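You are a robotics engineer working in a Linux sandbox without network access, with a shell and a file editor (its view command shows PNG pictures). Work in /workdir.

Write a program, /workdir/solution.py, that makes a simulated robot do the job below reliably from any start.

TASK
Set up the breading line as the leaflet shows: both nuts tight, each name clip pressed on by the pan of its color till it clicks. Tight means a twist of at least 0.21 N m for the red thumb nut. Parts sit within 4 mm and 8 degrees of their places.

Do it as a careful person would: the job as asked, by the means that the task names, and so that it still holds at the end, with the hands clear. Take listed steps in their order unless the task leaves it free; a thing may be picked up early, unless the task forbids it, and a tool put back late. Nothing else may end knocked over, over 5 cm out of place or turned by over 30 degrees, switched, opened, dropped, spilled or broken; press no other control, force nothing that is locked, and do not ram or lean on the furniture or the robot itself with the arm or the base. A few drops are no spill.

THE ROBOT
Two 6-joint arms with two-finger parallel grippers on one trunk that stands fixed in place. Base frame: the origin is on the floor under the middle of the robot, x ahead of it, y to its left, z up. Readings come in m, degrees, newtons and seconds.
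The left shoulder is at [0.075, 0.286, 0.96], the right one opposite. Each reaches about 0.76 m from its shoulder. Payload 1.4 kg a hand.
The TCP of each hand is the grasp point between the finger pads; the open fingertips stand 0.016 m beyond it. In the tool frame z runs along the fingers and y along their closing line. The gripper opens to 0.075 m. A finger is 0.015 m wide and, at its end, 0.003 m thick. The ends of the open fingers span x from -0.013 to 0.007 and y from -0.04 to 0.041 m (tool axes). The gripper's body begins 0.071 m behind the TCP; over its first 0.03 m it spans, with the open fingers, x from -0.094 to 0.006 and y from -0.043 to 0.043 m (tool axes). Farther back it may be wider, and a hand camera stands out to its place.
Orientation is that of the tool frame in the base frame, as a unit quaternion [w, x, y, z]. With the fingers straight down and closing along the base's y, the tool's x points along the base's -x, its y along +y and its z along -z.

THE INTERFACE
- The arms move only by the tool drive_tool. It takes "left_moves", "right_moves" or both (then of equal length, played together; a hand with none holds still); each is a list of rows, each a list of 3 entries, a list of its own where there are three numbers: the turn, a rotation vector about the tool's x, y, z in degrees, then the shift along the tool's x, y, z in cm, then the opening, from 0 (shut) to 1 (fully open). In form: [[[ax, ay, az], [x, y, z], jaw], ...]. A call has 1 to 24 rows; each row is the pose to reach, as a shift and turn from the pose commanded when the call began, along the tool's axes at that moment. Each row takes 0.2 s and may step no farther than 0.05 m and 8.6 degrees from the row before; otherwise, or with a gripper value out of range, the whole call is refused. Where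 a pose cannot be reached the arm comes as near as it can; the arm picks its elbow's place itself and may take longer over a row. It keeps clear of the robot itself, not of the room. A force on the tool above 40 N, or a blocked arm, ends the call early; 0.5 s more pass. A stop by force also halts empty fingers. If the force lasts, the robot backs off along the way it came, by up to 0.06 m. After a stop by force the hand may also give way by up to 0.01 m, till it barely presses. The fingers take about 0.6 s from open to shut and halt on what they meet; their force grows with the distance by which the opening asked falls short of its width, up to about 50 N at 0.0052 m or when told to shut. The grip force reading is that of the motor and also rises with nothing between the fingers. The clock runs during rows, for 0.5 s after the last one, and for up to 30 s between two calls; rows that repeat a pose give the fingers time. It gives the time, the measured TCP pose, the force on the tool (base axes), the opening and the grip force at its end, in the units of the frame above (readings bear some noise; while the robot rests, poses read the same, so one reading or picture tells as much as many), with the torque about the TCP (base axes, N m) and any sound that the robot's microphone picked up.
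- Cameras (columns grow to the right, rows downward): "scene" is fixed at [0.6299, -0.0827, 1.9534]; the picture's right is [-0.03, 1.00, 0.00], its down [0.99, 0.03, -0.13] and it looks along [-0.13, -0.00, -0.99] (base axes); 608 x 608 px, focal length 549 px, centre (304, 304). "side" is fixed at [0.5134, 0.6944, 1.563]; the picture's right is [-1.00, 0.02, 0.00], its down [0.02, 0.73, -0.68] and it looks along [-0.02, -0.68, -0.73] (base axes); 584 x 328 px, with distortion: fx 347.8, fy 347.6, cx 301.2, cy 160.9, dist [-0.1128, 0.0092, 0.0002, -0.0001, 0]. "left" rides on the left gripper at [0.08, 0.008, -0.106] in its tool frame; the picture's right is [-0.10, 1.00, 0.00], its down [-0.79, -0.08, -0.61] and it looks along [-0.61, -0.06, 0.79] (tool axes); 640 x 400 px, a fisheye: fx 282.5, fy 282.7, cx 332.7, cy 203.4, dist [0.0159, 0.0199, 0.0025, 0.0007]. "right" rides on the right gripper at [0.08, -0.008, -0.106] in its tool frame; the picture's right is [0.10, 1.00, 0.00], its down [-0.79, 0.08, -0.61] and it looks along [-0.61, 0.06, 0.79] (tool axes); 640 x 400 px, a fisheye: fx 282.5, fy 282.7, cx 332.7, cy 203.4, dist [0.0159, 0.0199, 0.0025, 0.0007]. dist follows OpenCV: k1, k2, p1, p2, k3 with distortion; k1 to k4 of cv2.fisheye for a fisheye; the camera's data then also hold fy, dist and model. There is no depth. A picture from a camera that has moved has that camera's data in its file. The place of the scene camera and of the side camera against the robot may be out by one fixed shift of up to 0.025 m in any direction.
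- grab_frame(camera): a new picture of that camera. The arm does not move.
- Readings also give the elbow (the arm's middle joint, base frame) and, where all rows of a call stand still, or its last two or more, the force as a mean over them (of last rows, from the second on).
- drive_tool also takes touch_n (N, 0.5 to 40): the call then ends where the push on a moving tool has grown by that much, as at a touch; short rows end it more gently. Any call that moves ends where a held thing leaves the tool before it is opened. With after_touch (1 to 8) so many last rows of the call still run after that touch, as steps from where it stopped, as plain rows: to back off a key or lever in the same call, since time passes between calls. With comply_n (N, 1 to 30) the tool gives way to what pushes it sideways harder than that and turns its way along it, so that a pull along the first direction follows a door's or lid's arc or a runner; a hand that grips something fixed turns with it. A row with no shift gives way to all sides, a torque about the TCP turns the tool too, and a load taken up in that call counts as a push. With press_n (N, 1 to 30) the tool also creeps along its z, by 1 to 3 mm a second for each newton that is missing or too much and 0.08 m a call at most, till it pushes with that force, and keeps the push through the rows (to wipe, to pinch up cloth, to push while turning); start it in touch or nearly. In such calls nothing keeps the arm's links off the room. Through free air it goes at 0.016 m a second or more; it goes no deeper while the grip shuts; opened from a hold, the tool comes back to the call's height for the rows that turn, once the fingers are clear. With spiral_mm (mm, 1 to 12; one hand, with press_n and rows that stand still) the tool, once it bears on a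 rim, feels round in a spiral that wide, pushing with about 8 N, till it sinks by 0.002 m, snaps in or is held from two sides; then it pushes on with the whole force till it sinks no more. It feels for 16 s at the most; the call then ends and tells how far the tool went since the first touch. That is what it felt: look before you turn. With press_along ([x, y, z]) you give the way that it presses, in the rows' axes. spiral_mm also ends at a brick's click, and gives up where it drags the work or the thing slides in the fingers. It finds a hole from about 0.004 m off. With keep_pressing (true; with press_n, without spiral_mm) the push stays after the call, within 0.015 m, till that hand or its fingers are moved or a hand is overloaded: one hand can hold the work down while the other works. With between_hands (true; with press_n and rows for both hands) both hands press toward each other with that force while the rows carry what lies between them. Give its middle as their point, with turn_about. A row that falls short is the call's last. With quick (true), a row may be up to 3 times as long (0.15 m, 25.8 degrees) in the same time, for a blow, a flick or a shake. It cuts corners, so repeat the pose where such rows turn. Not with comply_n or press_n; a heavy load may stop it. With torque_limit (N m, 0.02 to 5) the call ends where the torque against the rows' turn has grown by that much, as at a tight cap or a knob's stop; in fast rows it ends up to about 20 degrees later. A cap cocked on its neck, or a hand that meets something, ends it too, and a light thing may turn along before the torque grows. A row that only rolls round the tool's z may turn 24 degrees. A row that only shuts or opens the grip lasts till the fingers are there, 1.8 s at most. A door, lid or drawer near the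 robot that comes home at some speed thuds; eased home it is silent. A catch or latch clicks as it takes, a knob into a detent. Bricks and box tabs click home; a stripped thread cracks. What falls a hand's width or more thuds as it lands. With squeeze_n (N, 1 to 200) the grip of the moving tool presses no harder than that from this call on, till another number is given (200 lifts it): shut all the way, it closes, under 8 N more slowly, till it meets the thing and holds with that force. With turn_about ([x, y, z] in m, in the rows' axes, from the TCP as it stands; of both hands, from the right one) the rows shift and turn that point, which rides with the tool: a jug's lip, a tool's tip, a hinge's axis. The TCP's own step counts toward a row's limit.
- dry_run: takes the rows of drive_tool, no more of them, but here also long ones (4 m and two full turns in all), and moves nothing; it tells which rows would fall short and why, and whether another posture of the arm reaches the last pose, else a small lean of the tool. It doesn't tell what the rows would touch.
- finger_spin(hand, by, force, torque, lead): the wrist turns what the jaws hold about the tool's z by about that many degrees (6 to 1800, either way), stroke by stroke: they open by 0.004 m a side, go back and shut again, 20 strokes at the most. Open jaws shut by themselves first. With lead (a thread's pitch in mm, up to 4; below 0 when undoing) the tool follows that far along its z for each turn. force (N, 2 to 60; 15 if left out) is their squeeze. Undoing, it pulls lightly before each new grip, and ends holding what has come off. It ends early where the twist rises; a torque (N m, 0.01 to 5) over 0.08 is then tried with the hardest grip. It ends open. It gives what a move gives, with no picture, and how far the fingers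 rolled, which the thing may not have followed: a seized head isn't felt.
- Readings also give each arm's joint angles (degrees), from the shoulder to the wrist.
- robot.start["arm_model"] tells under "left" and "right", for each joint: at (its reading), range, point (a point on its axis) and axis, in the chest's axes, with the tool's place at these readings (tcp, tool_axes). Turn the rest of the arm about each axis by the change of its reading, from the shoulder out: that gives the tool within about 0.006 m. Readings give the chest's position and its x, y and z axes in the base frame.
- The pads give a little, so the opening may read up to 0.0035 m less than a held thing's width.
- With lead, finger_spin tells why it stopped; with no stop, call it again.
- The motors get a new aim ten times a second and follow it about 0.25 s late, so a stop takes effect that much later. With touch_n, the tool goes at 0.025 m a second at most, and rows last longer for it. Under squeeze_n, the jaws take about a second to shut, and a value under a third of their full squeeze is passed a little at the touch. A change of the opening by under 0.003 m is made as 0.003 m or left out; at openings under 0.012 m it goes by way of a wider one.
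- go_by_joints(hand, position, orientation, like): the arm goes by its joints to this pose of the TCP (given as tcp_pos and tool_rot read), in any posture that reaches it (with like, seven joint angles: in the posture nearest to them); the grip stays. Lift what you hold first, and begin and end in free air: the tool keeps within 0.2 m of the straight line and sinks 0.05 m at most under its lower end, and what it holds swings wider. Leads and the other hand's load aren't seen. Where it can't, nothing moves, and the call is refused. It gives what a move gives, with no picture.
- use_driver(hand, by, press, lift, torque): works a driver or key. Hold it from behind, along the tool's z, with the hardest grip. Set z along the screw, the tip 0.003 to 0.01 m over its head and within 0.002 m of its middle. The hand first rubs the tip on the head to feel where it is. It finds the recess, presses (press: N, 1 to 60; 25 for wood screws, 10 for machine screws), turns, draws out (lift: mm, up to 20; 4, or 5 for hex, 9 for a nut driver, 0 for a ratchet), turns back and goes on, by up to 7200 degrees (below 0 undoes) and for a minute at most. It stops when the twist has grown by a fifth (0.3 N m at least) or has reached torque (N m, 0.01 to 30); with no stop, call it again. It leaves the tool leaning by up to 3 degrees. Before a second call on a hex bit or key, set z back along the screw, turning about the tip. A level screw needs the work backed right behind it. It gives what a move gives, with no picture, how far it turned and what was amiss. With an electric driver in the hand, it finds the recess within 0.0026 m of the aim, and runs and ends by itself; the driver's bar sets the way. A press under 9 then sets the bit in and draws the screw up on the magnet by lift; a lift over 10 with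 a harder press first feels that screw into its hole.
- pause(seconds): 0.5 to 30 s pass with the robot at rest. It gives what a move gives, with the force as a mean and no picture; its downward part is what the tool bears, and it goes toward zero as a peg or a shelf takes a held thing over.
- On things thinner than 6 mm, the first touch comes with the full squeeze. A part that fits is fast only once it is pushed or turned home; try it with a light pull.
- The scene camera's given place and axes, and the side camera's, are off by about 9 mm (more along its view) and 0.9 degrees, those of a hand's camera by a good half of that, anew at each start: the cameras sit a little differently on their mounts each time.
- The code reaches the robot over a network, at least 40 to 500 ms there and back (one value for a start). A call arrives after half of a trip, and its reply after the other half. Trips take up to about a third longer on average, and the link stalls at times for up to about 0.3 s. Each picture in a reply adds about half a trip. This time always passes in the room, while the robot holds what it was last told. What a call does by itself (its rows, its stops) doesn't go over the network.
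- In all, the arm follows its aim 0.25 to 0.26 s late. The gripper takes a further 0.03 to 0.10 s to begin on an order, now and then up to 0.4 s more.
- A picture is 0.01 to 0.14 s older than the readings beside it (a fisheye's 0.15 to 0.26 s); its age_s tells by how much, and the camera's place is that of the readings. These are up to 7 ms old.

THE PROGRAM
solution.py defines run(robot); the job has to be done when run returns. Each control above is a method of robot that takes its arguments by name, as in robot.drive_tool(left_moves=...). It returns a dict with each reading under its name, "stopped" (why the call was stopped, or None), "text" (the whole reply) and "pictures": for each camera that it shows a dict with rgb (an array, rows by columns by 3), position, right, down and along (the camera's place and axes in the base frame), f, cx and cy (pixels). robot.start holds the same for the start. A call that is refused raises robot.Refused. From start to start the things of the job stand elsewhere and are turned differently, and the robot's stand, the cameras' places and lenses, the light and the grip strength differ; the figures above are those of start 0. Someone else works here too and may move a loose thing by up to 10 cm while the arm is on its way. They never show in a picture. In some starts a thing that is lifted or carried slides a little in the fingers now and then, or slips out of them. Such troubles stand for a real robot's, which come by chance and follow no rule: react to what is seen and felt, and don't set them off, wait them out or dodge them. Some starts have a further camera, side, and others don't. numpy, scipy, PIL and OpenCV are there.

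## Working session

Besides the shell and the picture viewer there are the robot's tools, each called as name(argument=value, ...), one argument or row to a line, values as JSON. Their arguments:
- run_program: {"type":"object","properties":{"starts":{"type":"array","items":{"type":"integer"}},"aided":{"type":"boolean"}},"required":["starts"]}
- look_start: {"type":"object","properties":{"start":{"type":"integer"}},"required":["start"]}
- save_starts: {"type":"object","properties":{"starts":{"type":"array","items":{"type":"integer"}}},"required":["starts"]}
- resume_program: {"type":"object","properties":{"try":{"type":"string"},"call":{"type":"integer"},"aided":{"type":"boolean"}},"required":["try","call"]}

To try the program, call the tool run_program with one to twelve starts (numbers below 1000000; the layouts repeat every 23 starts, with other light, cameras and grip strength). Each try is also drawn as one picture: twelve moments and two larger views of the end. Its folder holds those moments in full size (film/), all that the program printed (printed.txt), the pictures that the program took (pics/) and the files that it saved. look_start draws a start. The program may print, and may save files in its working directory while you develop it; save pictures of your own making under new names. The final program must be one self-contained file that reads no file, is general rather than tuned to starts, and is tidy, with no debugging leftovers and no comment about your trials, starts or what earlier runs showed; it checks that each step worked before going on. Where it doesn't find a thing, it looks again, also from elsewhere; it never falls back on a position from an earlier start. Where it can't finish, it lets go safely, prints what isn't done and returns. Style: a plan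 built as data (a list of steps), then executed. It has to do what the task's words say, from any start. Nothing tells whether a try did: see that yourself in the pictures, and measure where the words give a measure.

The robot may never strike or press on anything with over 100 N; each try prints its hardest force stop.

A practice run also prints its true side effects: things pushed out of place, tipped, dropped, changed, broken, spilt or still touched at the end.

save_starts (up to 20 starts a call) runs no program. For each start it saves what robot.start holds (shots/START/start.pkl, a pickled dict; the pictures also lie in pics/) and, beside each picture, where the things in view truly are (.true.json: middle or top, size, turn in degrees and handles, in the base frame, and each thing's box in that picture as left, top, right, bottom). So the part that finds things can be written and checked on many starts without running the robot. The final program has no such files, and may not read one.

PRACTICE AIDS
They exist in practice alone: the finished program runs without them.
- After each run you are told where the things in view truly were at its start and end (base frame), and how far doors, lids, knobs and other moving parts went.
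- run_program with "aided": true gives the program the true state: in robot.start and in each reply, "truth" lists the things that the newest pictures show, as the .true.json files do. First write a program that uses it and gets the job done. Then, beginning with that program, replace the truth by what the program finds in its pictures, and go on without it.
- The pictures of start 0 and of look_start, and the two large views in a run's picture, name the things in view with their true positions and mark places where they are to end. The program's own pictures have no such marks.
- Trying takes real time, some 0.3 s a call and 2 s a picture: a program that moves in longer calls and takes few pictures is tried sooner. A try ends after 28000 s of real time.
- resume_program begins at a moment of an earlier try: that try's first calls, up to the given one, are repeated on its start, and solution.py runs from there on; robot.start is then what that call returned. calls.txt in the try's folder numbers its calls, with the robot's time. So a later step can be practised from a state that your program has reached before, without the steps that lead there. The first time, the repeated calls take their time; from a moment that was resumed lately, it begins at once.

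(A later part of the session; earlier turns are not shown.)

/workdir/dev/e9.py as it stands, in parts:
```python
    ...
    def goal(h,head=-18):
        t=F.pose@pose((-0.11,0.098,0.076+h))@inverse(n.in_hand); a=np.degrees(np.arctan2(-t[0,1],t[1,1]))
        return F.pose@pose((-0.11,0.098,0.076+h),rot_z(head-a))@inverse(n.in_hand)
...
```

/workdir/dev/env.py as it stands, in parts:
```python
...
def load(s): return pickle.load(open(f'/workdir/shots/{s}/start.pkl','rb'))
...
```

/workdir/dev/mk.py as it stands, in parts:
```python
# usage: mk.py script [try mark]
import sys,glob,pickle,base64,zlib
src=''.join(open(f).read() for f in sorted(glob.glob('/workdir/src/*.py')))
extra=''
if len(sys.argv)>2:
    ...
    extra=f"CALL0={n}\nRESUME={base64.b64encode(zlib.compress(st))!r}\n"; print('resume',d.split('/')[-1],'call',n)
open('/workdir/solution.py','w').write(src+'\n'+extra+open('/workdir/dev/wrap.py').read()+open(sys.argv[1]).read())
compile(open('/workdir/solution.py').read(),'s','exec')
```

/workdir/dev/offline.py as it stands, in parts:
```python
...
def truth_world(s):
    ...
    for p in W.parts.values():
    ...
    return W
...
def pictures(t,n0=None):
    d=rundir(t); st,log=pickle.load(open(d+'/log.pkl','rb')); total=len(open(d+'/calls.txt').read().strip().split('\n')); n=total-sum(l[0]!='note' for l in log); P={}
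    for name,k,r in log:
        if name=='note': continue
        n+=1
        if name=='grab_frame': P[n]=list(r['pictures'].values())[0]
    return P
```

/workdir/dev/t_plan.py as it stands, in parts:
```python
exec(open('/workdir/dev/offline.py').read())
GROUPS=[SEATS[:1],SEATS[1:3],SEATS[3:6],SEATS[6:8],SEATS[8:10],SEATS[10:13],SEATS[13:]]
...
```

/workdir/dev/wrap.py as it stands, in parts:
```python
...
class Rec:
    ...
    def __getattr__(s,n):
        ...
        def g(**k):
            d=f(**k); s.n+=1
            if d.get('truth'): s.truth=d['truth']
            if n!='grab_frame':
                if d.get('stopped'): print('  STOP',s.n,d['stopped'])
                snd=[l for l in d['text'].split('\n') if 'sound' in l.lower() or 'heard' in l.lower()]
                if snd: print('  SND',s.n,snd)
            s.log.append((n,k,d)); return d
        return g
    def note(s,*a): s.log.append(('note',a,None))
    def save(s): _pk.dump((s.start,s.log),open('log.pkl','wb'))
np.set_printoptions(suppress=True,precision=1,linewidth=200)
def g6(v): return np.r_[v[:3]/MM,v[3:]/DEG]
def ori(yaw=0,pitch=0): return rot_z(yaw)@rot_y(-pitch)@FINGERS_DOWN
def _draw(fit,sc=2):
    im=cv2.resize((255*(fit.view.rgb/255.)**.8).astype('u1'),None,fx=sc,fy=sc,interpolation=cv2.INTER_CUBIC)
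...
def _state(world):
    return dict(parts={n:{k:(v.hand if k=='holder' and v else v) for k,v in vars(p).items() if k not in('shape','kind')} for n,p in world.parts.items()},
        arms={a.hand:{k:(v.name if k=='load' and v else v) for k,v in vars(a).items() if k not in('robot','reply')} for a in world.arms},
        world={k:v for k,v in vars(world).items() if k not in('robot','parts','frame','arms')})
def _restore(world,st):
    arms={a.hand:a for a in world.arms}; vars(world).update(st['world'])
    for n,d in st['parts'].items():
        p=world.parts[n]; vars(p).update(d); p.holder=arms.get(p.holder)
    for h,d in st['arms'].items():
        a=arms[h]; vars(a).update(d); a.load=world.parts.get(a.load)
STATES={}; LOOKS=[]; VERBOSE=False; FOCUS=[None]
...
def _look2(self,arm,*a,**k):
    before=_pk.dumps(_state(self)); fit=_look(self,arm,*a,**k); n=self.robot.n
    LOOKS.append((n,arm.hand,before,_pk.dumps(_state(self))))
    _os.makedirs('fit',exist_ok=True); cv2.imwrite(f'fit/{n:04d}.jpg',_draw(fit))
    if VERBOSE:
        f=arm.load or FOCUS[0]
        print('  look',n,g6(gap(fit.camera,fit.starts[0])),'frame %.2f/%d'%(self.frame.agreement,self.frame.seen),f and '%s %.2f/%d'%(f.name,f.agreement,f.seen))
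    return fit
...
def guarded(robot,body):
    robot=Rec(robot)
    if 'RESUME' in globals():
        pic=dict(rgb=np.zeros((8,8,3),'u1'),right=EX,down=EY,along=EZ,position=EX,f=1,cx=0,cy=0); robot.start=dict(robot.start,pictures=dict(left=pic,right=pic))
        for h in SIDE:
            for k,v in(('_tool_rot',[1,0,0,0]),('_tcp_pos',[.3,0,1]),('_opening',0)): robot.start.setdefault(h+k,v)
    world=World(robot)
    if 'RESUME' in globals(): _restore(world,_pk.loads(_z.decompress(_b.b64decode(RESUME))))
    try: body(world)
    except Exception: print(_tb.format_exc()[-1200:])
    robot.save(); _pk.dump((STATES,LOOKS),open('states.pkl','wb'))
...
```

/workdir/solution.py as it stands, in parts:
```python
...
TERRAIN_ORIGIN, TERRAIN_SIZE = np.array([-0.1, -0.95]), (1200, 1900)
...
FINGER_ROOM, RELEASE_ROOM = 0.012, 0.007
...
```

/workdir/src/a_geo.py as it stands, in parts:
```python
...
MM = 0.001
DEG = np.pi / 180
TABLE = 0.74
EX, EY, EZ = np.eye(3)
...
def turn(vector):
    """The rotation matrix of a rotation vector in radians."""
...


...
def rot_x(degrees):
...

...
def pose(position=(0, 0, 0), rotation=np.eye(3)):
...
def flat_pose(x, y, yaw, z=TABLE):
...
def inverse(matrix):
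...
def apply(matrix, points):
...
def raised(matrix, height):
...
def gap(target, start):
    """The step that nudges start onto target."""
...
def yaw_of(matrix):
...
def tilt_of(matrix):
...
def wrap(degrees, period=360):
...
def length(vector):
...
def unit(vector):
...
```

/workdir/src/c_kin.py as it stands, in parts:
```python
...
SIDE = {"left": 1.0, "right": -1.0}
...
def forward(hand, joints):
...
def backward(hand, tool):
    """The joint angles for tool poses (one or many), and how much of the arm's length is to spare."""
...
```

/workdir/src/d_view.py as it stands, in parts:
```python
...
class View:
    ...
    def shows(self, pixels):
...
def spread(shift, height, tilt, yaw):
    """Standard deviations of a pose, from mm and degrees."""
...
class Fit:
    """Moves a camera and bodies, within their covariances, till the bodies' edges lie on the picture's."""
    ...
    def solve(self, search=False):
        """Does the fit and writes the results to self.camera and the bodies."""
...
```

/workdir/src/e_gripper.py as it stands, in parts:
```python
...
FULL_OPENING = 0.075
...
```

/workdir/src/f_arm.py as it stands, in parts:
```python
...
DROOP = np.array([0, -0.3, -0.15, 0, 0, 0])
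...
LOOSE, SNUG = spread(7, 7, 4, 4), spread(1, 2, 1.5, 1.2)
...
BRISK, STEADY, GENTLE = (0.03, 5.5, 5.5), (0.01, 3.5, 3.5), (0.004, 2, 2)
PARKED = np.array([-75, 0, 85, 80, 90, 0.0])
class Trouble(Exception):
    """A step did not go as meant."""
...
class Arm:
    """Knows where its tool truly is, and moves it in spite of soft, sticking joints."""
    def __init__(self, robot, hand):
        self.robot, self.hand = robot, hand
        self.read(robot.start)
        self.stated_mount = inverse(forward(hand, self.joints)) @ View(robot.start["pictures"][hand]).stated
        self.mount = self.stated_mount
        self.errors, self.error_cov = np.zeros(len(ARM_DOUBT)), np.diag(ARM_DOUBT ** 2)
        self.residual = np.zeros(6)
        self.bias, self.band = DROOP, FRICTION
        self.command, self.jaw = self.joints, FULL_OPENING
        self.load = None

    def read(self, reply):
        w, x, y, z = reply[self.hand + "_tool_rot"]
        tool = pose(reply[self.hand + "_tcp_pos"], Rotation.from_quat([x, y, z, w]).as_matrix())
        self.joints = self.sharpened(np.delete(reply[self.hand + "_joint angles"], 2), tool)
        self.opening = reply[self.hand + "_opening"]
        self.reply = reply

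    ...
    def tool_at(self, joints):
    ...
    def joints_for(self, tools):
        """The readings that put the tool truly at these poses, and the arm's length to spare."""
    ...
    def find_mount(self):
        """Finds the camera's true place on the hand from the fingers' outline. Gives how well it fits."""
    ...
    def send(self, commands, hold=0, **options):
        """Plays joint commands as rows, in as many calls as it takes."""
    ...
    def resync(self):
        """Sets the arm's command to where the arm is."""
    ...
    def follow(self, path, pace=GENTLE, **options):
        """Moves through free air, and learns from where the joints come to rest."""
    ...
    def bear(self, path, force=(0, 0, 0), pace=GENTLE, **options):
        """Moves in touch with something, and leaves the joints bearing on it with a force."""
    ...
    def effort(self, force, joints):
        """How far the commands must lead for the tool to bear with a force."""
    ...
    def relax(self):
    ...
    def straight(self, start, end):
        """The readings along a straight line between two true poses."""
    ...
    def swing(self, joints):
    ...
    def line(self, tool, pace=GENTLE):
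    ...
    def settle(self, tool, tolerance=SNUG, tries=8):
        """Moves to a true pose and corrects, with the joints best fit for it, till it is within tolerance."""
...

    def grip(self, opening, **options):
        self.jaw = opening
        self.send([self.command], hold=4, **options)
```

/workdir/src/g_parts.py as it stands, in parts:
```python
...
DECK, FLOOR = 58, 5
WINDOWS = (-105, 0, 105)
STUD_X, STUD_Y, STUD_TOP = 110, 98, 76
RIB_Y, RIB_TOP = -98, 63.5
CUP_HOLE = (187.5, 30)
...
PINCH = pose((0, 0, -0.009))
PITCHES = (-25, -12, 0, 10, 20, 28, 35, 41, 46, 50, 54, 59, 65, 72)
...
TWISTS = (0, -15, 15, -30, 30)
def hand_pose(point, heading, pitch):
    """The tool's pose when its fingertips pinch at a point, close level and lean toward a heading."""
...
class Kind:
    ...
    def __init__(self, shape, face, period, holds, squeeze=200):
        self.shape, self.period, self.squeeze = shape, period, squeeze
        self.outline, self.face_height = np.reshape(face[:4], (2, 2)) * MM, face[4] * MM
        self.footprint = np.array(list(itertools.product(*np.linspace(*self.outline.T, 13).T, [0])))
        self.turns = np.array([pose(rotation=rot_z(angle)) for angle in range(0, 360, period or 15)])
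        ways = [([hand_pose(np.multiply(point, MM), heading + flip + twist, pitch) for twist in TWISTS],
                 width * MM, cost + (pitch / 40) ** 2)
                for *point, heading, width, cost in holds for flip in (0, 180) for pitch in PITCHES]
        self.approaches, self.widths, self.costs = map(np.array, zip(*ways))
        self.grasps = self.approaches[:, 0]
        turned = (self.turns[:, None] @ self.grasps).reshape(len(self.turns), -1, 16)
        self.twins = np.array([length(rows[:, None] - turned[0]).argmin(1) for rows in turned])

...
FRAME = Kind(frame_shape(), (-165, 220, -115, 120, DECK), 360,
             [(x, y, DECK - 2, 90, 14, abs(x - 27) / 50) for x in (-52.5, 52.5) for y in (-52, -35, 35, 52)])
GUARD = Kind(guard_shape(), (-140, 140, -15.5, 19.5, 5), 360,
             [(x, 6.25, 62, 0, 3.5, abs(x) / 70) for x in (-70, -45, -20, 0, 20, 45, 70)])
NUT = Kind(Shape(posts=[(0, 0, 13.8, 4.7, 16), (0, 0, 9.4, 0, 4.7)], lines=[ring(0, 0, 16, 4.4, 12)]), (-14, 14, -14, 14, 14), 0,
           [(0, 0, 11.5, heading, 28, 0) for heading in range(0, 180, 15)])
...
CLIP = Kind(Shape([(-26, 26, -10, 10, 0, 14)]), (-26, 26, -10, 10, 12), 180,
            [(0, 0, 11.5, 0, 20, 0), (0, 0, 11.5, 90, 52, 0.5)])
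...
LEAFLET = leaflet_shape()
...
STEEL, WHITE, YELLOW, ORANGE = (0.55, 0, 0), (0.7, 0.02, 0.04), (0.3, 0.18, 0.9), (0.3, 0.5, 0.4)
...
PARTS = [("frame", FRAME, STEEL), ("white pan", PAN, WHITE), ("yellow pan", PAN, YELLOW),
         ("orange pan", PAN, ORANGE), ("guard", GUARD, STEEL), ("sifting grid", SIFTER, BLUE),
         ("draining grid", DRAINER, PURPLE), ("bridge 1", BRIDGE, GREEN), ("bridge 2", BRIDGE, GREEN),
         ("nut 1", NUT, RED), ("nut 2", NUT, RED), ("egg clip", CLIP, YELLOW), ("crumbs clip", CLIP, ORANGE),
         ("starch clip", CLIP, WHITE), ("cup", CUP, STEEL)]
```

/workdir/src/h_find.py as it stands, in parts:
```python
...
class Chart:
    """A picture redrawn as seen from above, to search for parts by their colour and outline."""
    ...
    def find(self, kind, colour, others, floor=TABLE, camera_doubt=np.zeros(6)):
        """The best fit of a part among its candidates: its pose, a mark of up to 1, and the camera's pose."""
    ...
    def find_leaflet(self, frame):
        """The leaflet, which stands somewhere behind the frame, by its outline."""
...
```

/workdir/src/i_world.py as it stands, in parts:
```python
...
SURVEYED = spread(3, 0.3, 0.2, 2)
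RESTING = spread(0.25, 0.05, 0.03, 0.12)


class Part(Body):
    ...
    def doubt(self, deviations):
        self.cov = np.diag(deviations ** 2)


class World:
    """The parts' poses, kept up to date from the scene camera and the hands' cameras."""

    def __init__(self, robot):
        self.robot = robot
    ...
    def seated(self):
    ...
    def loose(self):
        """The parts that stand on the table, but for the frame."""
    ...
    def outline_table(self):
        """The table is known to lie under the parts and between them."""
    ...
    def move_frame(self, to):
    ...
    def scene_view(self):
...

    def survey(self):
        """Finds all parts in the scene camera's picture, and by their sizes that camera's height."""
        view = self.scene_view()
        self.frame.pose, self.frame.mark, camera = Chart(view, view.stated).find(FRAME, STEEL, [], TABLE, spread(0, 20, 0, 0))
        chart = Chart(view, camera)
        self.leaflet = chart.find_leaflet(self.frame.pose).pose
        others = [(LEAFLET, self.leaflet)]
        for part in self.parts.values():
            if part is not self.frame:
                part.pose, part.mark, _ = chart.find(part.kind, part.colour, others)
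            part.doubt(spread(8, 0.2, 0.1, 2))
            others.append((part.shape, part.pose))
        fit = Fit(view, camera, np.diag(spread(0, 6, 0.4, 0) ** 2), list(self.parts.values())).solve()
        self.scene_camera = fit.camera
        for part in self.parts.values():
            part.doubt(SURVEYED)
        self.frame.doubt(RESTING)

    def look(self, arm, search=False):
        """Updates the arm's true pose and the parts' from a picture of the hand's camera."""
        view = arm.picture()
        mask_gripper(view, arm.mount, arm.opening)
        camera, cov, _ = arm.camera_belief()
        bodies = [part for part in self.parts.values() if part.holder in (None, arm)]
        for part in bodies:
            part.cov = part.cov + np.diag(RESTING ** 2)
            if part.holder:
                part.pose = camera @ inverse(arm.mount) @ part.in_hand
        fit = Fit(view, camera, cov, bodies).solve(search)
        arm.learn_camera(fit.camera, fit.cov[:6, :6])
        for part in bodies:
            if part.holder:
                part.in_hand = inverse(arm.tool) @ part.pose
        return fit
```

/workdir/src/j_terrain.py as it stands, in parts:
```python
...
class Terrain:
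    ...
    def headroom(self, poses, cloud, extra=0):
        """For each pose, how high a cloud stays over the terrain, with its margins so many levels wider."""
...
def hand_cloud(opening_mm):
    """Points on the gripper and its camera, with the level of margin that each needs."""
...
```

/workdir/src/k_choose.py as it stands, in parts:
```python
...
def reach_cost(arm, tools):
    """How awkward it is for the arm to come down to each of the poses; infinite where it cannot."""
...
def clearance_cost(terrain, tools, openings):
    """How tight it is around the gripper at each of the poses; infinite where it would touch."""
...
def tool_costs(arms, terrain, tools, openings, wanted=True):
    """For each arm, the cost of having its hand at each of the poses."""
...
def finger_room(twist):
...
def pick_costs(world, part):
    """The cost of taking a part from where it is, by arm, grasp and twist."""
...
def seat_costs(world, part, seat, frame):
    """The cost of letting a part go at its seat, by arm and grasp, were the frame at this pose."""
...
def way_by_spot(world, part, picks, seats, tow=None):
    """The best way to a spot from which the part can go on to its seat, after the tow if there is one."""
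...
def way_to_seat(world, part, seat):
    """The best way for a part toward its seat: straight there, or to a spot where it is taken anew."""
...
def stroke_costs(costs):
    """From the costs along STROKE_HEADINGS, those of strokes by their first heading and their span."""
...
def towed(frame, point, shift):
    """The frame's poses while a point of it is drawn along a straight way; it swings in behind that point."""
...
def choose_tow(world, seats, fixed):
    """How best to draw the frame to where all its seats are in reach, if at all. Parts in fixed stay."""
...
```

```bash
cd /workdir && python - <<'E'
p='/workdir/src/g_parts.py'; s=open(p).read()
s=s.replace("width * MM, cost + (pitch / 40) ** 2)","width * MM, cost + (pitch / 40) ** 2 + max(0, pitch - 50) / 4)")
open(p,'w').write(s)
p='/workdir/src/f_arm.py'; s=open(p).read()
s=s.replace('''    def grip(self, opening, **options):
        self.jaw = opening
        self.send([self.command], hold=4, **options)
''','''    def grip(self, opening, **options):
        self.jaw = opening
        self.send([self.command], hold=1, **options)

    def wiggle(self, push, sway=1.0):
        """Bears down ever harder, while a light sideways force goes round and round."""
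        base, angles = self.command, np.arange(18) * np.pi / 4
        forces = np.c_[sway * np.cos(angles), sway * np.sin(angles), -push * np.minimum(angles / np.pi / 3, 1)]
        self.send([base + self.effort(force, self.joints) for force in [*forces, -push * EZ]], hold=1)
''')
s=s.replace("        self.load = None\n","        self.load, self.empty_bias = None, DROOP\n")
open(p,'w').write(s)
p='/workdir/src/i_world.py'; s=open(p).read()
old=s[s.index("    def survey(self)"):s.index("    def look(self")]
new='''    def survey(self):
        """Finds all parts in the scene camera's picture, and by their sizes that camera's height."""
        view = self.scene_view()
        self.frame.pose, _, camera = Chart(view, view.stated).find(FRAME, STEEL, [], TABLE, spread(0, 20, 0, 0))
        chart = Chart(view, camera)
        self.leaflet = chart.find_leaflet(self.frame.pose).pose
        self.find_loose(chart)
        for part in self.parts.values():
            part.doubt(spread(8, 0.2, 0.1, 2))
        fit = Fit(view, camera, np.diag(spread(0, 6, 0.4, 0) ** 2), list(self.parts.values())).solve()
        self.scene_camera = fit.camera
        for part in self.parts.values():
            part.doubt(SURVEYED)
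        self.frame.doubt(RESTING)
        self.outline_table()

    def find_loose(self, chart):
        others = [(LEAFLET, self.leaflet)] + [(part.shape, part.pose) for part in self.parts.values() if part not in self.loose()]
        for part in self.loose():
            found, part.mark, _ = chart.find(part.kind, part.colour, others)
            if part.mark > 0.35 or part.pose is None:
                part.pose = found
            part.doubt(SURVEYED)
            others.append((part.shape, part.pose))

    def survey_again(self):
        """Finds the frame and the loose parts anew, since any of them may have been moved."""
        view = self.scene_view()
        chart, before = Chart(view, self.scene_camera), self.frame.pose
        self.frame.doubt(spread(8, 0.2, 0.1, 4))
        Fit(view, self.scene_camera, np.zeros((6, 6)), [part for part in self.parts.values() if part not in self.loose()]).solve(True)
        if self.frame.agreement < SEEN:
            self.move_frame(chart.find(FRAME, STEEL, [])[0])
        self.frame.doubt(SURVEYED)
        self.find_loose(chart)

'''
s=s.replace(old,new).replace("RESTING = spread(0.25, 0.05, 0.03, 0.12)\n","RESTING = spread(0.25, 0.05, 0.03, 0.12)\nSEEN = 0.3\n").replace("chart, before = Chart(view, self.scene_camera), self.frame.pose","chart = Chart(view, self.scene_camera)")
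s=s.replace('''        self.cov = np.diag(deviations ** 2)
''','''        self.cov = np.diag(deviations ** 2)

    def confirm(self):
        """Makes sure that the last picture showed the part where it is taken to be."""
        if self.agreement < SEEN:
            raise Trouble(f"the {self.name} is not where it was expected")
''')
open(p,'w').write(s.rstrip()+"\n\n\n")
E
cat > src/l_handle.py <<'E'
# ---------------------------------------------------------------- carrying parts

ROUGH = spread(3, 3, 3, 3)


def cloud_of(arm):
    """The cloud of the hand with what it holds."""
    points, levels = hand_cloud(round(max(arm.opening, arm.jaw) / MM))
    if arm.load:
        held = apply(arm.load.in_hand, arm.load.shape.points[::2])
        points, levels = np.vstack([points, held]), np.r_[levels, np.zeros(len(held), int)]
    return points, levels


def height_to_clear(world, arm, tool, extra=5):
    """How far the hand has to be over a pose to be clear of everything there."""
    return max(0.0, -world.terrain().headroom(tool, cloud_of(arm), extra))


def rise(world, arm, more=0.005):
    """Lifts the hand gently out of what stands around it."""
    arm.line(raised(arm.tool, height_to_clear(world, arm, arm.tool) + more), STEADY)


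def travel(world, arm, goal):
    """Goes to a true pose by the lowest way that is clear."""
    terrain, cloud, start = world.terrain(), cloud_of(arm), arm.tool
    for level in min(start[2, 3], goal[2, 3]) + np.arange(0, 0.25, 0.015):
        up, down = (arm.straight(end, raised(end, max(level - end[2, 3], 0))) for end in (start, goal))
        across = np.linspace(up[-1], down[-1], int(np.abs(up[-1] - down[-1]).max() / 1.5) + 2)
        if terrain.headroom(np.array([arm.tool_at(joints) for joints in across]), cloud, 4).min() > 0.012:
            break
    arm.follow(np.vstack([up[1:], down[::-1]]), BRISK)


def park(world, arms):
    for arm in arms:
        if np.abs(arm.joints - PARKED).max() > 10:
            travel(world, arm, arm.tool_at(PARKED))


def reach_for(world, arm, part, grasp, opening):
    """Brings the open fingers round a part, guided by the hand's camera."""
    park(world, [other for other in world.arms if other is not arm])
    arm.jaw = min(opening, FULL_OPENING)
    height = height_to_clear(world, arm, part.pose @ grasp)
    travel(world, arm, raised(part.pose @ grasp, height + 0.02))
    world.look(arm, search=True)
    for over, tolerance in ((height + 0.002, SNUG * 1.5), (0, SNUG * 1.5)):
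        part.confirm()
        arm.settle(raised(part.pose @ grasp, over), tolerance)
        world.look(arm)
    part.confirm()
    arm.settle(part.pose @ grasp, SNUG * 1.2)


def shut_on(arm, part, width):
    """Shuts the fingers, and makes sure that they hold something of the right width."""
    arm.grip(0, squeeze_n=part.kind.squeeze)
    if not max(width - 0.005, 0.001) < arm.opening < width + 0.004:
        raise Trouble(f"the fingers did not close on the {part.name}")


def pick(world, part, way):
    kind, arm = part.kind, way.arm
    reach_for(world, arm, part, kind.approaches[way.grasp, way.twist], kind.widths[way.grasp] + finger_room(TWISTS[way.twist]))
    shut_on(arm, part, kind.widths[way.grasp])
    arm.load, arm.empty_bias = part, arm.bias
    part.holder, part.carrier, part.seat = arm, "camera", None
    part.in_hand = inverse(kind.grasps[way.grasp]) if way.twist else inverse(arm.tool) @ part.pose
    part.doubt(spread(2, 1.5, 2, 3) * (1.5 if way.twist else 1))
    arm.settle(raised(arm.tool, 0.015), ROUGH * 1.5, tries=3)
    world.look(arm, search=True)
    part.confirm()


def best_goal(world, arm, goals, prices, room):
    """Of some poses for the part in hand, in any of its turns, the one that suits the arm best."""
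    part = arm.load
    goals = goals[:, None] @ part.kind.turns
    tools, terrain = goals @ inverse(part.in_hand), world.terrain()
    costs = np.minimum(reach_cost(arm, tools), 100) + prices[:, None]
    costs += np.minimum(clearance_cost(terrain, tools, arm.opening + room), 8)
    costs -= np.minimum(terrain.headroom(tools, hand_cloud(round((arm.opening + room) / MM))), 0) / MM
    if costs.min() > 50:
        raise Trouble(f"the {part.name} cannot be put down the way it is held")
    return goals[np.unravel_index(costs.argmin(), costs.shape)]


def carry_over(world, arm, goal, height, tolerance):
    """Brings the part in hand to a height over goal(), a pose that follows from what each picture shows."""
    part = arm.load

    def tool(over):
        return raised(goal(), over) @ inverse(part.in_hand)

    travel(world, arm, tool(max(height, height_to_clear(world, arm, tool(0))) + 0.015))
    part.doubt(spread(2, 2, 3, 3))
    world.look(arm, search=True)
    for over in (height + 0.004, height, height, height):
        part.confirm()
        arm.settle(tool(over), tolerance * (1.5 if over > height else 1), tries=4)
        world.look(arm)
        if length(gap(tool(height), arm.tool) / (tolerance * (1, 1, 2, 1, 1, 1))) < 1.2:
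            break


def let_go(world, arm, room, resting):
    """Opens the fingers, lifts them clear, and looks for the part near where it should come to rest."""
    part = arm.load
    arm.relax()
    arm.grip(max(arm.opening + room + 0.002, 0.013))
    arm.load, arm.bias, part.holder, part.pose = None, arm.empty_bias, None, resting
    part.carrier = "frame" if resting[2, 3] > TABLE + 0.003 else None
    part.doubt(spread(2, 2, 1.5, 2.5))
    rise(world, arm, 0.01)
    world.look(arm, search=True)


def set_down(world, arm, spot):
    """Stands the part in hand on the table or the frame's deck."""
    part = arm.load
    spot = best_goal(world, arm, spot[None], np.zeros(1), RELEASE_ROOM)
    carry_over(world, arm, lambda: spot, 0.007, ROUGH)
    arm.bear(arm.straight(arm.tool, spot @ inverse(part.in_hand))[1:])
    at = arm.tool @ part.in_hand
    let_go(world, arm, RELEASE_ROOM, flat_pose(*at[:2, 3], yaw_of(at), spot[2, 3]))
    part.confirm()


def misfit(world, part, seat):
    """How far a part is from its seat: a shift and a turn in the frame's axes."""
    at = inverse(world.frame.pose) @ (part.holder.tool @ part.in_hand if part.holder else part.pose)
    miss = min((gap(at, seat.pose @ way) for way in part.kind.turns), key=lambda miss: length(miss[3:]))
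    return miss * (1, 1, 1, 1, 1, part.kind.period > 0)


def insert(world, arm, seat):
    """Lowers the part in hand onto its seat, wiggles it in where it catches, and lets it go."""
    part = arm.load
    local = inverse(world.frame.pose) @ best_goal(world, arm, world.frame.pose @ seat.goals, seat.prices, seat.room)
    release = local[2, 3] - seat.pose[2, 3]
    for attempt in range(3):
        carry_over(world, arm, lambda: world.frame.pose @ local, max(seat.entry + 0.004 - release, 0.002), seat.tolerance)
        world.frame.confirm()
        arm.bear(arm.straight(arm.tool, world.frame.pose @ local @ inverse(part.in_hand))[1:])
        entered = max(release + 0.0015, seat.entry - 0.004) if seat.snug else release + 0.005
        for push in (2, 3.5):
            if misfit(world, part, seat)[2] > entered:
                arm.wiggle(push)
                arm.relax()
        world.look(arm)
        if misfit(world, part, seat)[2] < entered + 0.001:
            break
        arm.line(raised(arm.tool, 0.01))
    else:
        raise Trouble(f"the {part.name} does not go onto its seat")
    if seat.kind is CLIP:
        press_home(world, arm, seat)
    turned = min(part.kind.turns, key=lambda way: length(gap(local, seat.pose @ way)[3:]))
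    let_go(world, arm, seat.room, world.frame.pose @ seat.pose @ turned)


def press_home(world, arm, seat):
    """Pushes the clip in hand down ever harder, till it clicks."""
    joints, part = arm.joints, arm.load
    for push in (6, 10, 14, 18, 22, 26, 29):
        aim = joints + arm.bias + arm.effort(-push * EZ, joints)
        arm.send(np.linspace(arm.command, aim, 6)[1:], hold=1)
        if "click" in arm.reply["text"]:
            part.clicked = True
            break
    arm.send(np.linspace(arm.command, arm.joints + arm.bias, 10)[1:])


# ---------------------------------------------------------------- the frame and the nuts

THREAD_PITCH = 1.3 * MM


def tow_frame(world, tow):
    """Pinches a web of the frame's deck and draws the frame along, with no more force than it takes."""
    arm, frame = tow.arm, world.frame
    reach_for(world, arm, frame, FRAME.grasps[tow.grasp], FRAME.widths[tow.grasp] + FINGER_ROOM)
    shut_on(arm, frame, FRAME.widths[tow.grasp])
    start, held = arm.tool, inverse(frame.pose) @ arm.tool
    point = (held @ inverse(PINCH))[:3, 3]
    way, total = unit(tow.shift), length(tow.shift)
    first, pull, trim, done = frame.pose, 8.0, np.zeros(6), 0.0
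    while done < total - 0.004 and pull < 34:
        here, aim = (arm.joints_for(towed(first, point, way * far)[-1] @ held)[0] for far in (done, min(done + 0.012, total)))
        trim += 0.6 * (here - arm.joints)
        arm.send(np.linspace(arm.command, aim + trim + arm.bias + arm.effort(pull * way, aim), 5)[1:], hold=1)
        moved = (arm.tool @ inverse(PINCH) - start @ inverse(PINCH))[:3, 3] @ way - done
        done += moved
        pull += np.clip((0.009 - moved) / 0.005, -2, 1.5)
        world.move_frame(towed(first, point, way * done)[-1])
    arm.send(np.linspace(arm.command, arm.joints + arm.bias, 10)[1:])
    arm.grip(FRAME.widths[tow.grasp] + FINGER_ROOM)
    frame.doubt(spread(5, 0.2, 0.1, 4))
    rise(world, arm, 0.04)
    world.look(arm, search=True)
    frame.confirm()


def screw_down(world, nut, seat):
    """Turns a nut down its stud, stroke by stroke, till the fingers meet enough twist."""
    tools = world.frame.pose @ seat.pose @ STROKES
    costs, firsts, spans = stroke_costs(tool_costs(world.arms, world.terrain(nut), tools, STROKE_OPENING))
    hand, pitch, first, span = np.unravel_index(costs.argmin(), costs.shape)
    arm, stroke = world.arms[hand], STROKES[pitch, firsts[first]:firsts[first] + spans[span] + 1][::-1]
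    height, advance = misfit(world, nut, seat)[2], THREAD_PITCH * spans[span] * 6 / 360

    def find_nut():
        nut.pose = raised(world.frame.pose @ seat.pose, height)
        nut.doubt(spread(0.3, 0.7, 0.2, 0))
        world.look(arm)
        nut.confirm()
        return max(misfit(world, nut, seat)[2], 0)

    nut.pose = raised(world.frame.pose @ seat.pose, height)
    reach_for(world, arm, nut, stroke[0], STROKE_OPENING)
    twists, stalls = [], 0
    for count in range(int(0.011 / advance)):
        if count % 6 == 0:
            height = find_nut()
        path = arm.joints_for(raised(world.frame.pose @ seat.pose, height) @ stroke)[0]
        arm.grip(0, squeeze_n=200 if stalls else 25)
        arm.bear(path[1:], -EZ * (count < 6), STEADY)
        twists.append(arm.reply[arm.hand + "_torque"][2])
        twist = twists[-1] - np.median(twists[:8])
        stalls += bool(twist > 0.13 and height < 0.0015)
        arm.jaw = STROKE_OPENING
        arm.relax()
        if stalls > 2 and twist > 0.25:
            break
        height = max(height - advance, 0)
        arm.follow(arm.joints_for(raised(world.frame.pose @ seat.pose, height) @ stroke[::-1])[0][1:], STEADY)
    find_nut()
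    rise(world, arm)


E
cat > src/m_plan.py <<'E'
# ---------------------------------------------------------------- the plan

class Seat:
    """Where one of some alike parts belongs, in mm from the frame's foot.
    entry: how far over its place the part meets its seat. releases: how far over it the part may be let go.
    snug: whether it has little play there. leans: by how many degrees it may be tipped as it goes on."""

    def __init__(self, names, place, entry, releases, snug=False, leans=(0,), room=RELEASE_ROOM):
        self.names, self.pose, self.entry = names, pose(np.multiply(place, MM)), entry * MM
        self.kind, self.snug, self.room = next(kind for name, kind, _ in PARTS if name in names), snug, room
        self.tolerance = spread(0.9 if snug else 1.5, 1.5 if snug else 2.5, 2, 0.6 if self.kind is GUARD else 1.5)
        ways = [(raised(self.pose, height * MM) @ pose(rotation=rot_x(lean)), (lean / 7) ** 2 + (height - releases[0]) / 5)
                for height in releases for lean in leans]
        self.goals, self.prices = map(np.array, zip(*ways))


def wake(world):
    """Has each arm learn where its camera and its hand truly are, and finds the parts."""
    for arm in world.arms:
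        side = SIDE[arm.hand]
        arm.resync()
        arm.swing(arm.joints_for(hand_pose((0.45, 0.32 * side, 1.12), -5 * side, 72))[0])
        arm.mount, _ = arm.find_mount()
        arm.swing(PARKED)
    world.survey()
    for arm in world.arms:
        side = SIDE[arm.hand]
        for x, y, z, heading, pitch in ((0.38, 0.3, 0.99, 0, 0), (0.42, 0.1, 0.96, -80, 10)):
            arm.swing(arm.joints_for(hand_pose((x, y * side, z), heading * side, pitch))[0])
            world.look(arm, search=True)
        arm.swing(PARKED)


def recover(world):
    """Puts down what is held, takes the hands away and finds everything anew."""
    for arm in world.arms:
        part = arm.load
        if part and arm.opening > 0.001 and part.agreement > SEEN:
            try:
                set_down(world, arm, part.taken_from)
            except Trouble as trouble:
                print(trouble)
        if arm.load:
            arm.load, arm.bias, part.holder, part.carrier = None, arm.empty_bias, None, None
            part.pose = flat_pose(*part.pose[:2, 3], yaw_of(part.pose))
        if np.abs(arm.joints - PARKED).max() > 10:
            arm.relax()
            arm.grip(max(arm.jaw, arm.opening + 0.008))
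            rise(world, arm, 0.02)
    park(world, world.arms)
    world.survey_again()


def move(world, part, way, seat=None):
    part.taken_from = part.pose
    pick(world, part, way)
    if way.spot is None:
        insert(world, way.arm, seat)
    else:
        set_down(world, way.arm, way.spot)


def bring_frame(world):
    """Takes one step toward having the frame within easy reach. Tells whether it is there."""
    fixed = []
    while tow := choose_tow(world, SEATS, fixed):
        for part in tow.blockers:
            seats = [seat_costs(world, part, seat, tow.frames[-1]) for seat in SEATS if part.name in seat.names]
            way = way_by_spot(world, part, pick_costs(world, part), np.min(seats, 0), tow)
            if not np.isfinite(way.cost):
                fixed.append(part)
                break
            move(world, part, way)
        else:
            tow_frame(world, tow)
            return False
    return True


def fit_parts(world, seats):
    """Takes one step toward having a part on each of the seats. Tells whether they all have one."""
    empty = [seat for seat in seats if not any(part.seat is seat for part in world.parts.values())]
    options = [(way_to_seat(world, world.parts[name], seat), world.parts[name], seat)
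               for seat in empty for name in seat.names if not world.parts[name].seat]
    if not options:
        return True
    way, part, seat = min(options, key=lambda option: option[0].cost)
    if not np.isfinite(way.cost):
        raise Trouble(f"the {part.name} cannot be reached")
    move(world, part, way, seat)
    if way.spot is None:
        part.confirm()
        if seat.kind is NUT:
            screw_down(world, part, seat)
        miss = misfit(world, part, seat)
        if length(miss[:3]) > 0.004 or length(miss[3:]) > 6 * DEG:
            raise Trouble(f"the {part.name} does not sit right")
        part.seat = seat
    return False


NUTS, BRIDGES = ("nut 1", "nut 2"), ("bridge 1", "bridge 2")
PLAN = [
    ("splash guard", [Seat(["guard"], (0, STUD_Y, DECK), 18, [8], True, range(-24, 25, 4), 0.018)]),
    ("thumb nuts", [Seat(NUTS, (x, STUD_Y, 64), 12, [6], True) for x in (-STUD_X, STUD_X)]),
    ("pans", [Seat([name], (x, 0, 10), 48, [12, 18, 24])
              for name, x in zip(("white pan", "yellow pan", "orange pan"), WINDOWS)]),
    ("grids", [Seat([name], (x, 0, 12), 48, [2, 9, 16, 23]) for name, x in zip(("sifting grid", "draining grid"), WINDOWS)]),
    ("drip bridges", [Seat(BRIDGES, (x, 0, 49.5), 10.5, [1]) for x in (-52.5, 52.5)]),
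    ("name clips", [Seat([name], (x, RIB_Y, DECK), 5.5, [1], True)
                    for name, x in zip(("starch clip", "egg clip", "crumbs clip"), WINDOWS)]),
    ("fork cup", [Seat(["cup"], (*CUP_HOLE, FLOOR), 53, [2, 12, 22])]),
]
SEATS = tuple(seat for _, seats in PLAN for seat in seats)


def carry_out(world, title, step, *arguments):
    """Repeats a step till it reports its end, and recovers from troubles on the way."""
    troubles = 0
    for _ in range(12):
        try:
            if step(world, *arguments):
                return True
        except (Trouble, world.robot.Refused) as trouble:
            print(f"{title}: {trouble}")
            recover(world)
            troubles += 1
            if troubles > 1:
                break
    return False
E
cat >> dev/wrap.py <<'E'
LOGF=open('trace.txt','w') if 'open' in dir(__builtins__) or True else None
def say(*a): print(*a,file=LOGF,flush=True)
_TN={'frame':'breading frame','white pan':'white breading pan','yellow pan':'yellow breading pan','orange pan':'orange breading pan','guard':'splash guard','bridge':'drip bridge','nut':'red thumb nut','egg clip':'egg name clip','crumbs clip':'crumbs name clip','starch clip':'starch name clip','cup':'fork cup'}
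def true_rel(world,part):
    T=world.robot.truth; T=T['things'] if isinstance(T,dict) else T
    if not T: return ''
    n=part.name.rstrip(' 12'); c=[o for o in T if o['name']==_TN.get(n,n)]; f=[o for o in T if o['name']=='breading frame']
    if not c or not f: return 'unseen'
    o=min(c,key=lambda o:length(np.array(o['centre'][:2])-part.pose[:2,3])); f=f[0]
    F=flat_pose(*f['centre'][:2],f['yaw'])@pose((-0.0275,-0.0015,0))
    if part is world.frame: return 'TRUE %.3f %.3f %.0f'%(*F[:2,3],f['yaw'])
    p=apply(inverse(F),o['centre'])/MM; return 'TRUE(%.0f %.0f z%.0f yaw%.0f tilt%.0f)'%(p[0],p[1],(o['foot_top_z'][0]-TABLE)/MM,wrap(o['yaw']-f['yaw']),o['tilt'])
def clock(world):
    return '%4d %4.0fs'%(world.robot.n,next((d['time_s'] for n,k,d in world.robot.log[::-1] if d and 'time_s' in d),0))
WORLD=[None]
def _trace(name,before=None,after=None):
    f=globals()[name]
    def g(*a,**k):
        w=WORLD[0]
        if before: say(clock(w),name,before(*a))
        r=f(*a,**k)
        if after: say(clock(w),' ',name,'->',after(r,*a))
        return r
    globals()[name]=g
def _rel(w,p): 
    at=inverse(w.frame.pose)@p.pose; return '%s (%.1f %.1f z%.1f yaw%.1f tilt%.1f) %.2f/%d %s'%(p.name,*at[:3,3]/MM,yaw_of(at),tilt_of(at),p.agreement,p.seen,true_rel(w,p))
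def _gn(kind,g): return 'p%d h%d'%(PITCHES[g%14],g//28)
def _mv(w,p,way,seat=None):
    FOCUS[0]=p; mark(w,'m%d'%w.robot.n,True)
    return '%s %s %s t%d cost %.1f %s'%(p.name,way.arm.hand,_gn(p.kind,way.grasp),TWISTS[way.twist],way.cost,'seat' if way.spot is None else 'spot %.2f %.2f %.2f'%tuple(way.spot[:3,3]))
def _tw(w,t):
    FOCUS[0]=w.frame; mark(w,'m%d'%w.robot.n,True)
    return '%s %s from %.3f %.3f %.0f to %.3f %.3f %.0f'%(t.arm.hand,_gn(FRAME,t.grasp),*w.frame.pose[:2,3],yaw_of(w.frame.pose),*t.frames[-1][:2,3],yaw_of(t.frames[-1]))
def mark(world,name,quiet=False):
    STATES[name]=(world.robot.n,_pk.dumps(_state(world)))
if 'move' in globals():
    _trace('move',_mv); _trace('tow_frame',_tw,lambda r,w,t:'%.3f %.3f %.1f %.2f %s'%(*w.frame.pose[:2,3],yaw_of(w.frame.pose),w.frame.agreement,true_rel(w,w.frame)))
    _trace('pick',None,lambda r,w,p,way:'open %.1f off %s %.2f/%d'%(way.arm.opening/MM,g6(gap(inverse(p.in_hand),p.kind.grasps[way.grasp])),p.agreement,p.seen))
    _trace('carry_over',None,lambda r,w,a,*k:_rel(w,a.load)); _trace('let_go',lambda w,a,*k:_rel(w,a.load),lambda r,w,*k:_rel(w,FOCUS[0]))
    _trace('screw_down',lambda w,n,s:mark(w,'m%d'%w.robot.n),lambda r,w,n,s:_rel(w,n)); _trace('recover',lambda w:'',lambda r,w:' '.join('%.2f'%p.mark for p in w.loose()))
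    _wig=Arm.wiggle
    def _wig2(self,*a,**k):
        z=self.tool[2,3]; _wig(self,*a,**k); say(clock(WORLD[0]),'  wiggle',a,'dz %.1f'%((self.tool[2,3]-z)/MM))
    Arm.wiggle=_wig2
    _print=print
    def print(*a,**k):
        _print(*a,**k)
        if 'file' not in k: say('!!',*a)
E
python - <<'E'
p='/workdir/dev/wrap.py'; s=open(p).read()
s=s.replace("(v.hand if k=='holder' and v else v)","(v.hand if k=='holder' and v else SEATS.index(v) if k=='seat' and v else v)")
s=s.replace("p.holder=arms.get(p.holder)","p.holder=arms.get(p.holder); p.seat=None if p.seat is None else SEATS[p.seat]")
s=s.replace("if k not in('robot','parts','frame','arms')})","if k not in('robot','parts','frame','arms','table')},table=_z.compress(world.table.tobytes()) if hasattr(world,'table') else None)")
s=s.replace("vars(world).update(st['world'])","vars(world).update(st['world']); world.table=np.frombuffer(_z.decompress(st['table']),'u1').reshape(TERRAIN_SIZE)")
s=s.replace("    world=World(robot)\n","    world=WORLD[0]=World(robot)\n")
s=s.replace("            s.log.append((n,k,d)); return d","            s.log.append((n,k,d if n=='grab_frame' else {a:b for a,b in d.items() if a!='pictures'})); return d")
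s=s.replace("    def save(s): _pk.dump((s.start,s.log),open('log.pkl','wb'))","""    def save(s):
        for n,k,d in s.log:
            if n=='grab_frame':
                for p in d['pictures'].values(): p['rgb']=cv2.imencode('.jpg',p['rgb'],[1,96,cv2.IMWRITE_JPEG_SAMPLING_FACTOR,cv2.IMWRITE_JPEG_SAMPLING_FACTOR_444])[1]
        _pk.dump((s.start,s.log),open('log.pkl','wb'))""")
s=s.replace("cv2.imwrite(f'fit/{n:04d}.jpg',_draw(fit))","cv2.imwrite(f'fit/{n:04d}.jpg',_draw(fit),[1,75])")
s=s.replace("    if VERBOSE:\n        f=arm.load or FOCUS[0]\n        print('  look'","    if True:\n        f=arm.load or FOCUS[0]\n        say('             look'")
open(p,'w').write(s)
p='/workdir/dev/offline.py'; s=open(p).read()
s=s.replace("p.holder=arms.get(p.holder)","p.holder=arms.get(p.holder); p.seat=None if p.seat is None else SEATS[p.seat]")
s=s.replace("vars(world).update(st['world'])","vars(world).update(st['world']); import zlib; world.table=np.frombuffer(zlib.decompress(st['table']),'u1').reshape(TERRAIN_SIZE)")
s=s.replace("P[n]=list(r['pictures'].values())[0]","P[n]=list(r['pictures'].values())[0]; P[n]['rgb']=cv2.imdecode(P[n]['rgb'],1)")
open(p,'w').write(s)
E
cat > dev/full.py <<'E'
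SHORT=True
def body(world):
    if 'RESUME' not in globals(): wake(world)
    if not world.seated(): carry_out(world,'frame',bring_frame)
    for title,seats in PLAN:
        if not carry_out(world,title,fit_parts,seats): print('NOT DONE',title)
    park(world,world.arms); say(clock(world),'end')
def run(robot): guarded(robot,body)
E
python dev/mk.py dev/full.py; df -h /workdir | tail -1; du -sh runs
```

```text
/dev/vda        252G  2.8G   79G   4% /
817M	runs
```

```bash
cd /workdir && cat > dev/smoke.py <<'E'
exec(open('/workdir/dev/offline.py').read())
class Sim:
    class Refused(Exception): pass
    def __init__(s,n):
        s.start=load(n); s.q={h:np.delete(s.start[h+'_joint angles'],2) for h in SIDE}; s.T={h:forward(h,s.q[h]) for h in SIDE}; s.o={h:.075 for h in SIDE}; s.t=0; s.width=0.02; s.n=0
    def reply(s):
        d=dict(stopped=None,text='click',time_s=s.t); s.n+=1
        for h in SIDE:
            x,y,z,w=Rotation.from_matrix(s.T[h][:3,:3]).as_quat(); q=backward(h,s.T[h])[0]
            d.update({h+'_tool_rot':[w,x,y,z],h+'_tcp_pos':s.T[h][:3,3],h+'_joint angles':np.insert(q,2,0),h+'_opening':s.o[h],h+'_torque':[0,0,0]})
        return d
    def go_by_joints(s,**k): return s.reply()
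    def drive_tool(s,**k):
        for h in SIDE:
            if h+'_moves' in k:
                r=k[h+'_moves']; s.T[h]=s.T[h]@pose(np.array(r[-1][1])/100,turn(np.array(r[-1][0])*DEG)); s.o[h]=r[-1][2]*.075 or s.width; s.t+=len(r)*.2+.8
        return s.reply()
def look(self,arm,search=False):
    self.robot.t+=.6
    for p in self.parts.values():
        p.seen=p.matched=10.
        if p.holder: p.pose=p.holder.tool@p.in_hand
World.look=look; World.survey_again=lambda s:None
_s=shut_on
def shut_on(arm,part,width): arm.robot.width=width; _s(arm,part,width)
_sd=screw_down
def screw_down(w,n,s): w.robot.width=.027; _sd(w,n,s); n.pose=w.frame.pose@s.pose
for s in map(int,sys.argv[1:]):
    W0=truth_world(s); R=Sim(s); W=World(R); W.leaflet=W0.leaflet
    for n,p in W.parts.items(): p.pose=W0.parts[n].pose
    W.outline_table(); t0=time.time()
    print(carry_out(W,'frame',bring_frame),R.t,R.n)
    for title,seats in PLAN: print(title,carry_out(W,title,fit_parts,seats),round(R.t),R.n,round(time.time()-t0))
E
export OMP_NUM_THREADS=1 OPENBLAS_NUM_THREADS=1; python dev/smoke.py 14
```

```text
True 184.39999999999986 63
splash guard True 230 78 12
thumb nuts True 1929 596 19
pans True 2057 634 22
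grids True 2143 659 23
drip bridges True 2226 685 25
name clips True 2368 732 27
fork cup True 2414 745 27
```

```bash
cd /workdir && cat > dev/short.py <<'E'
def screw_down(world,nut,seat):
    say(clock(world),'skip screw',_rel(world,nut)); nut.pose=world.frame.pose@seat.pose; nut.doubt(spread(.5,4,.2,0))
    seat.pose=seat.pose
E
cat dev/short.py dev/full.py > dev/_s.py && python dev/mk.py dev/_s.py
```

```text
(no output)
```

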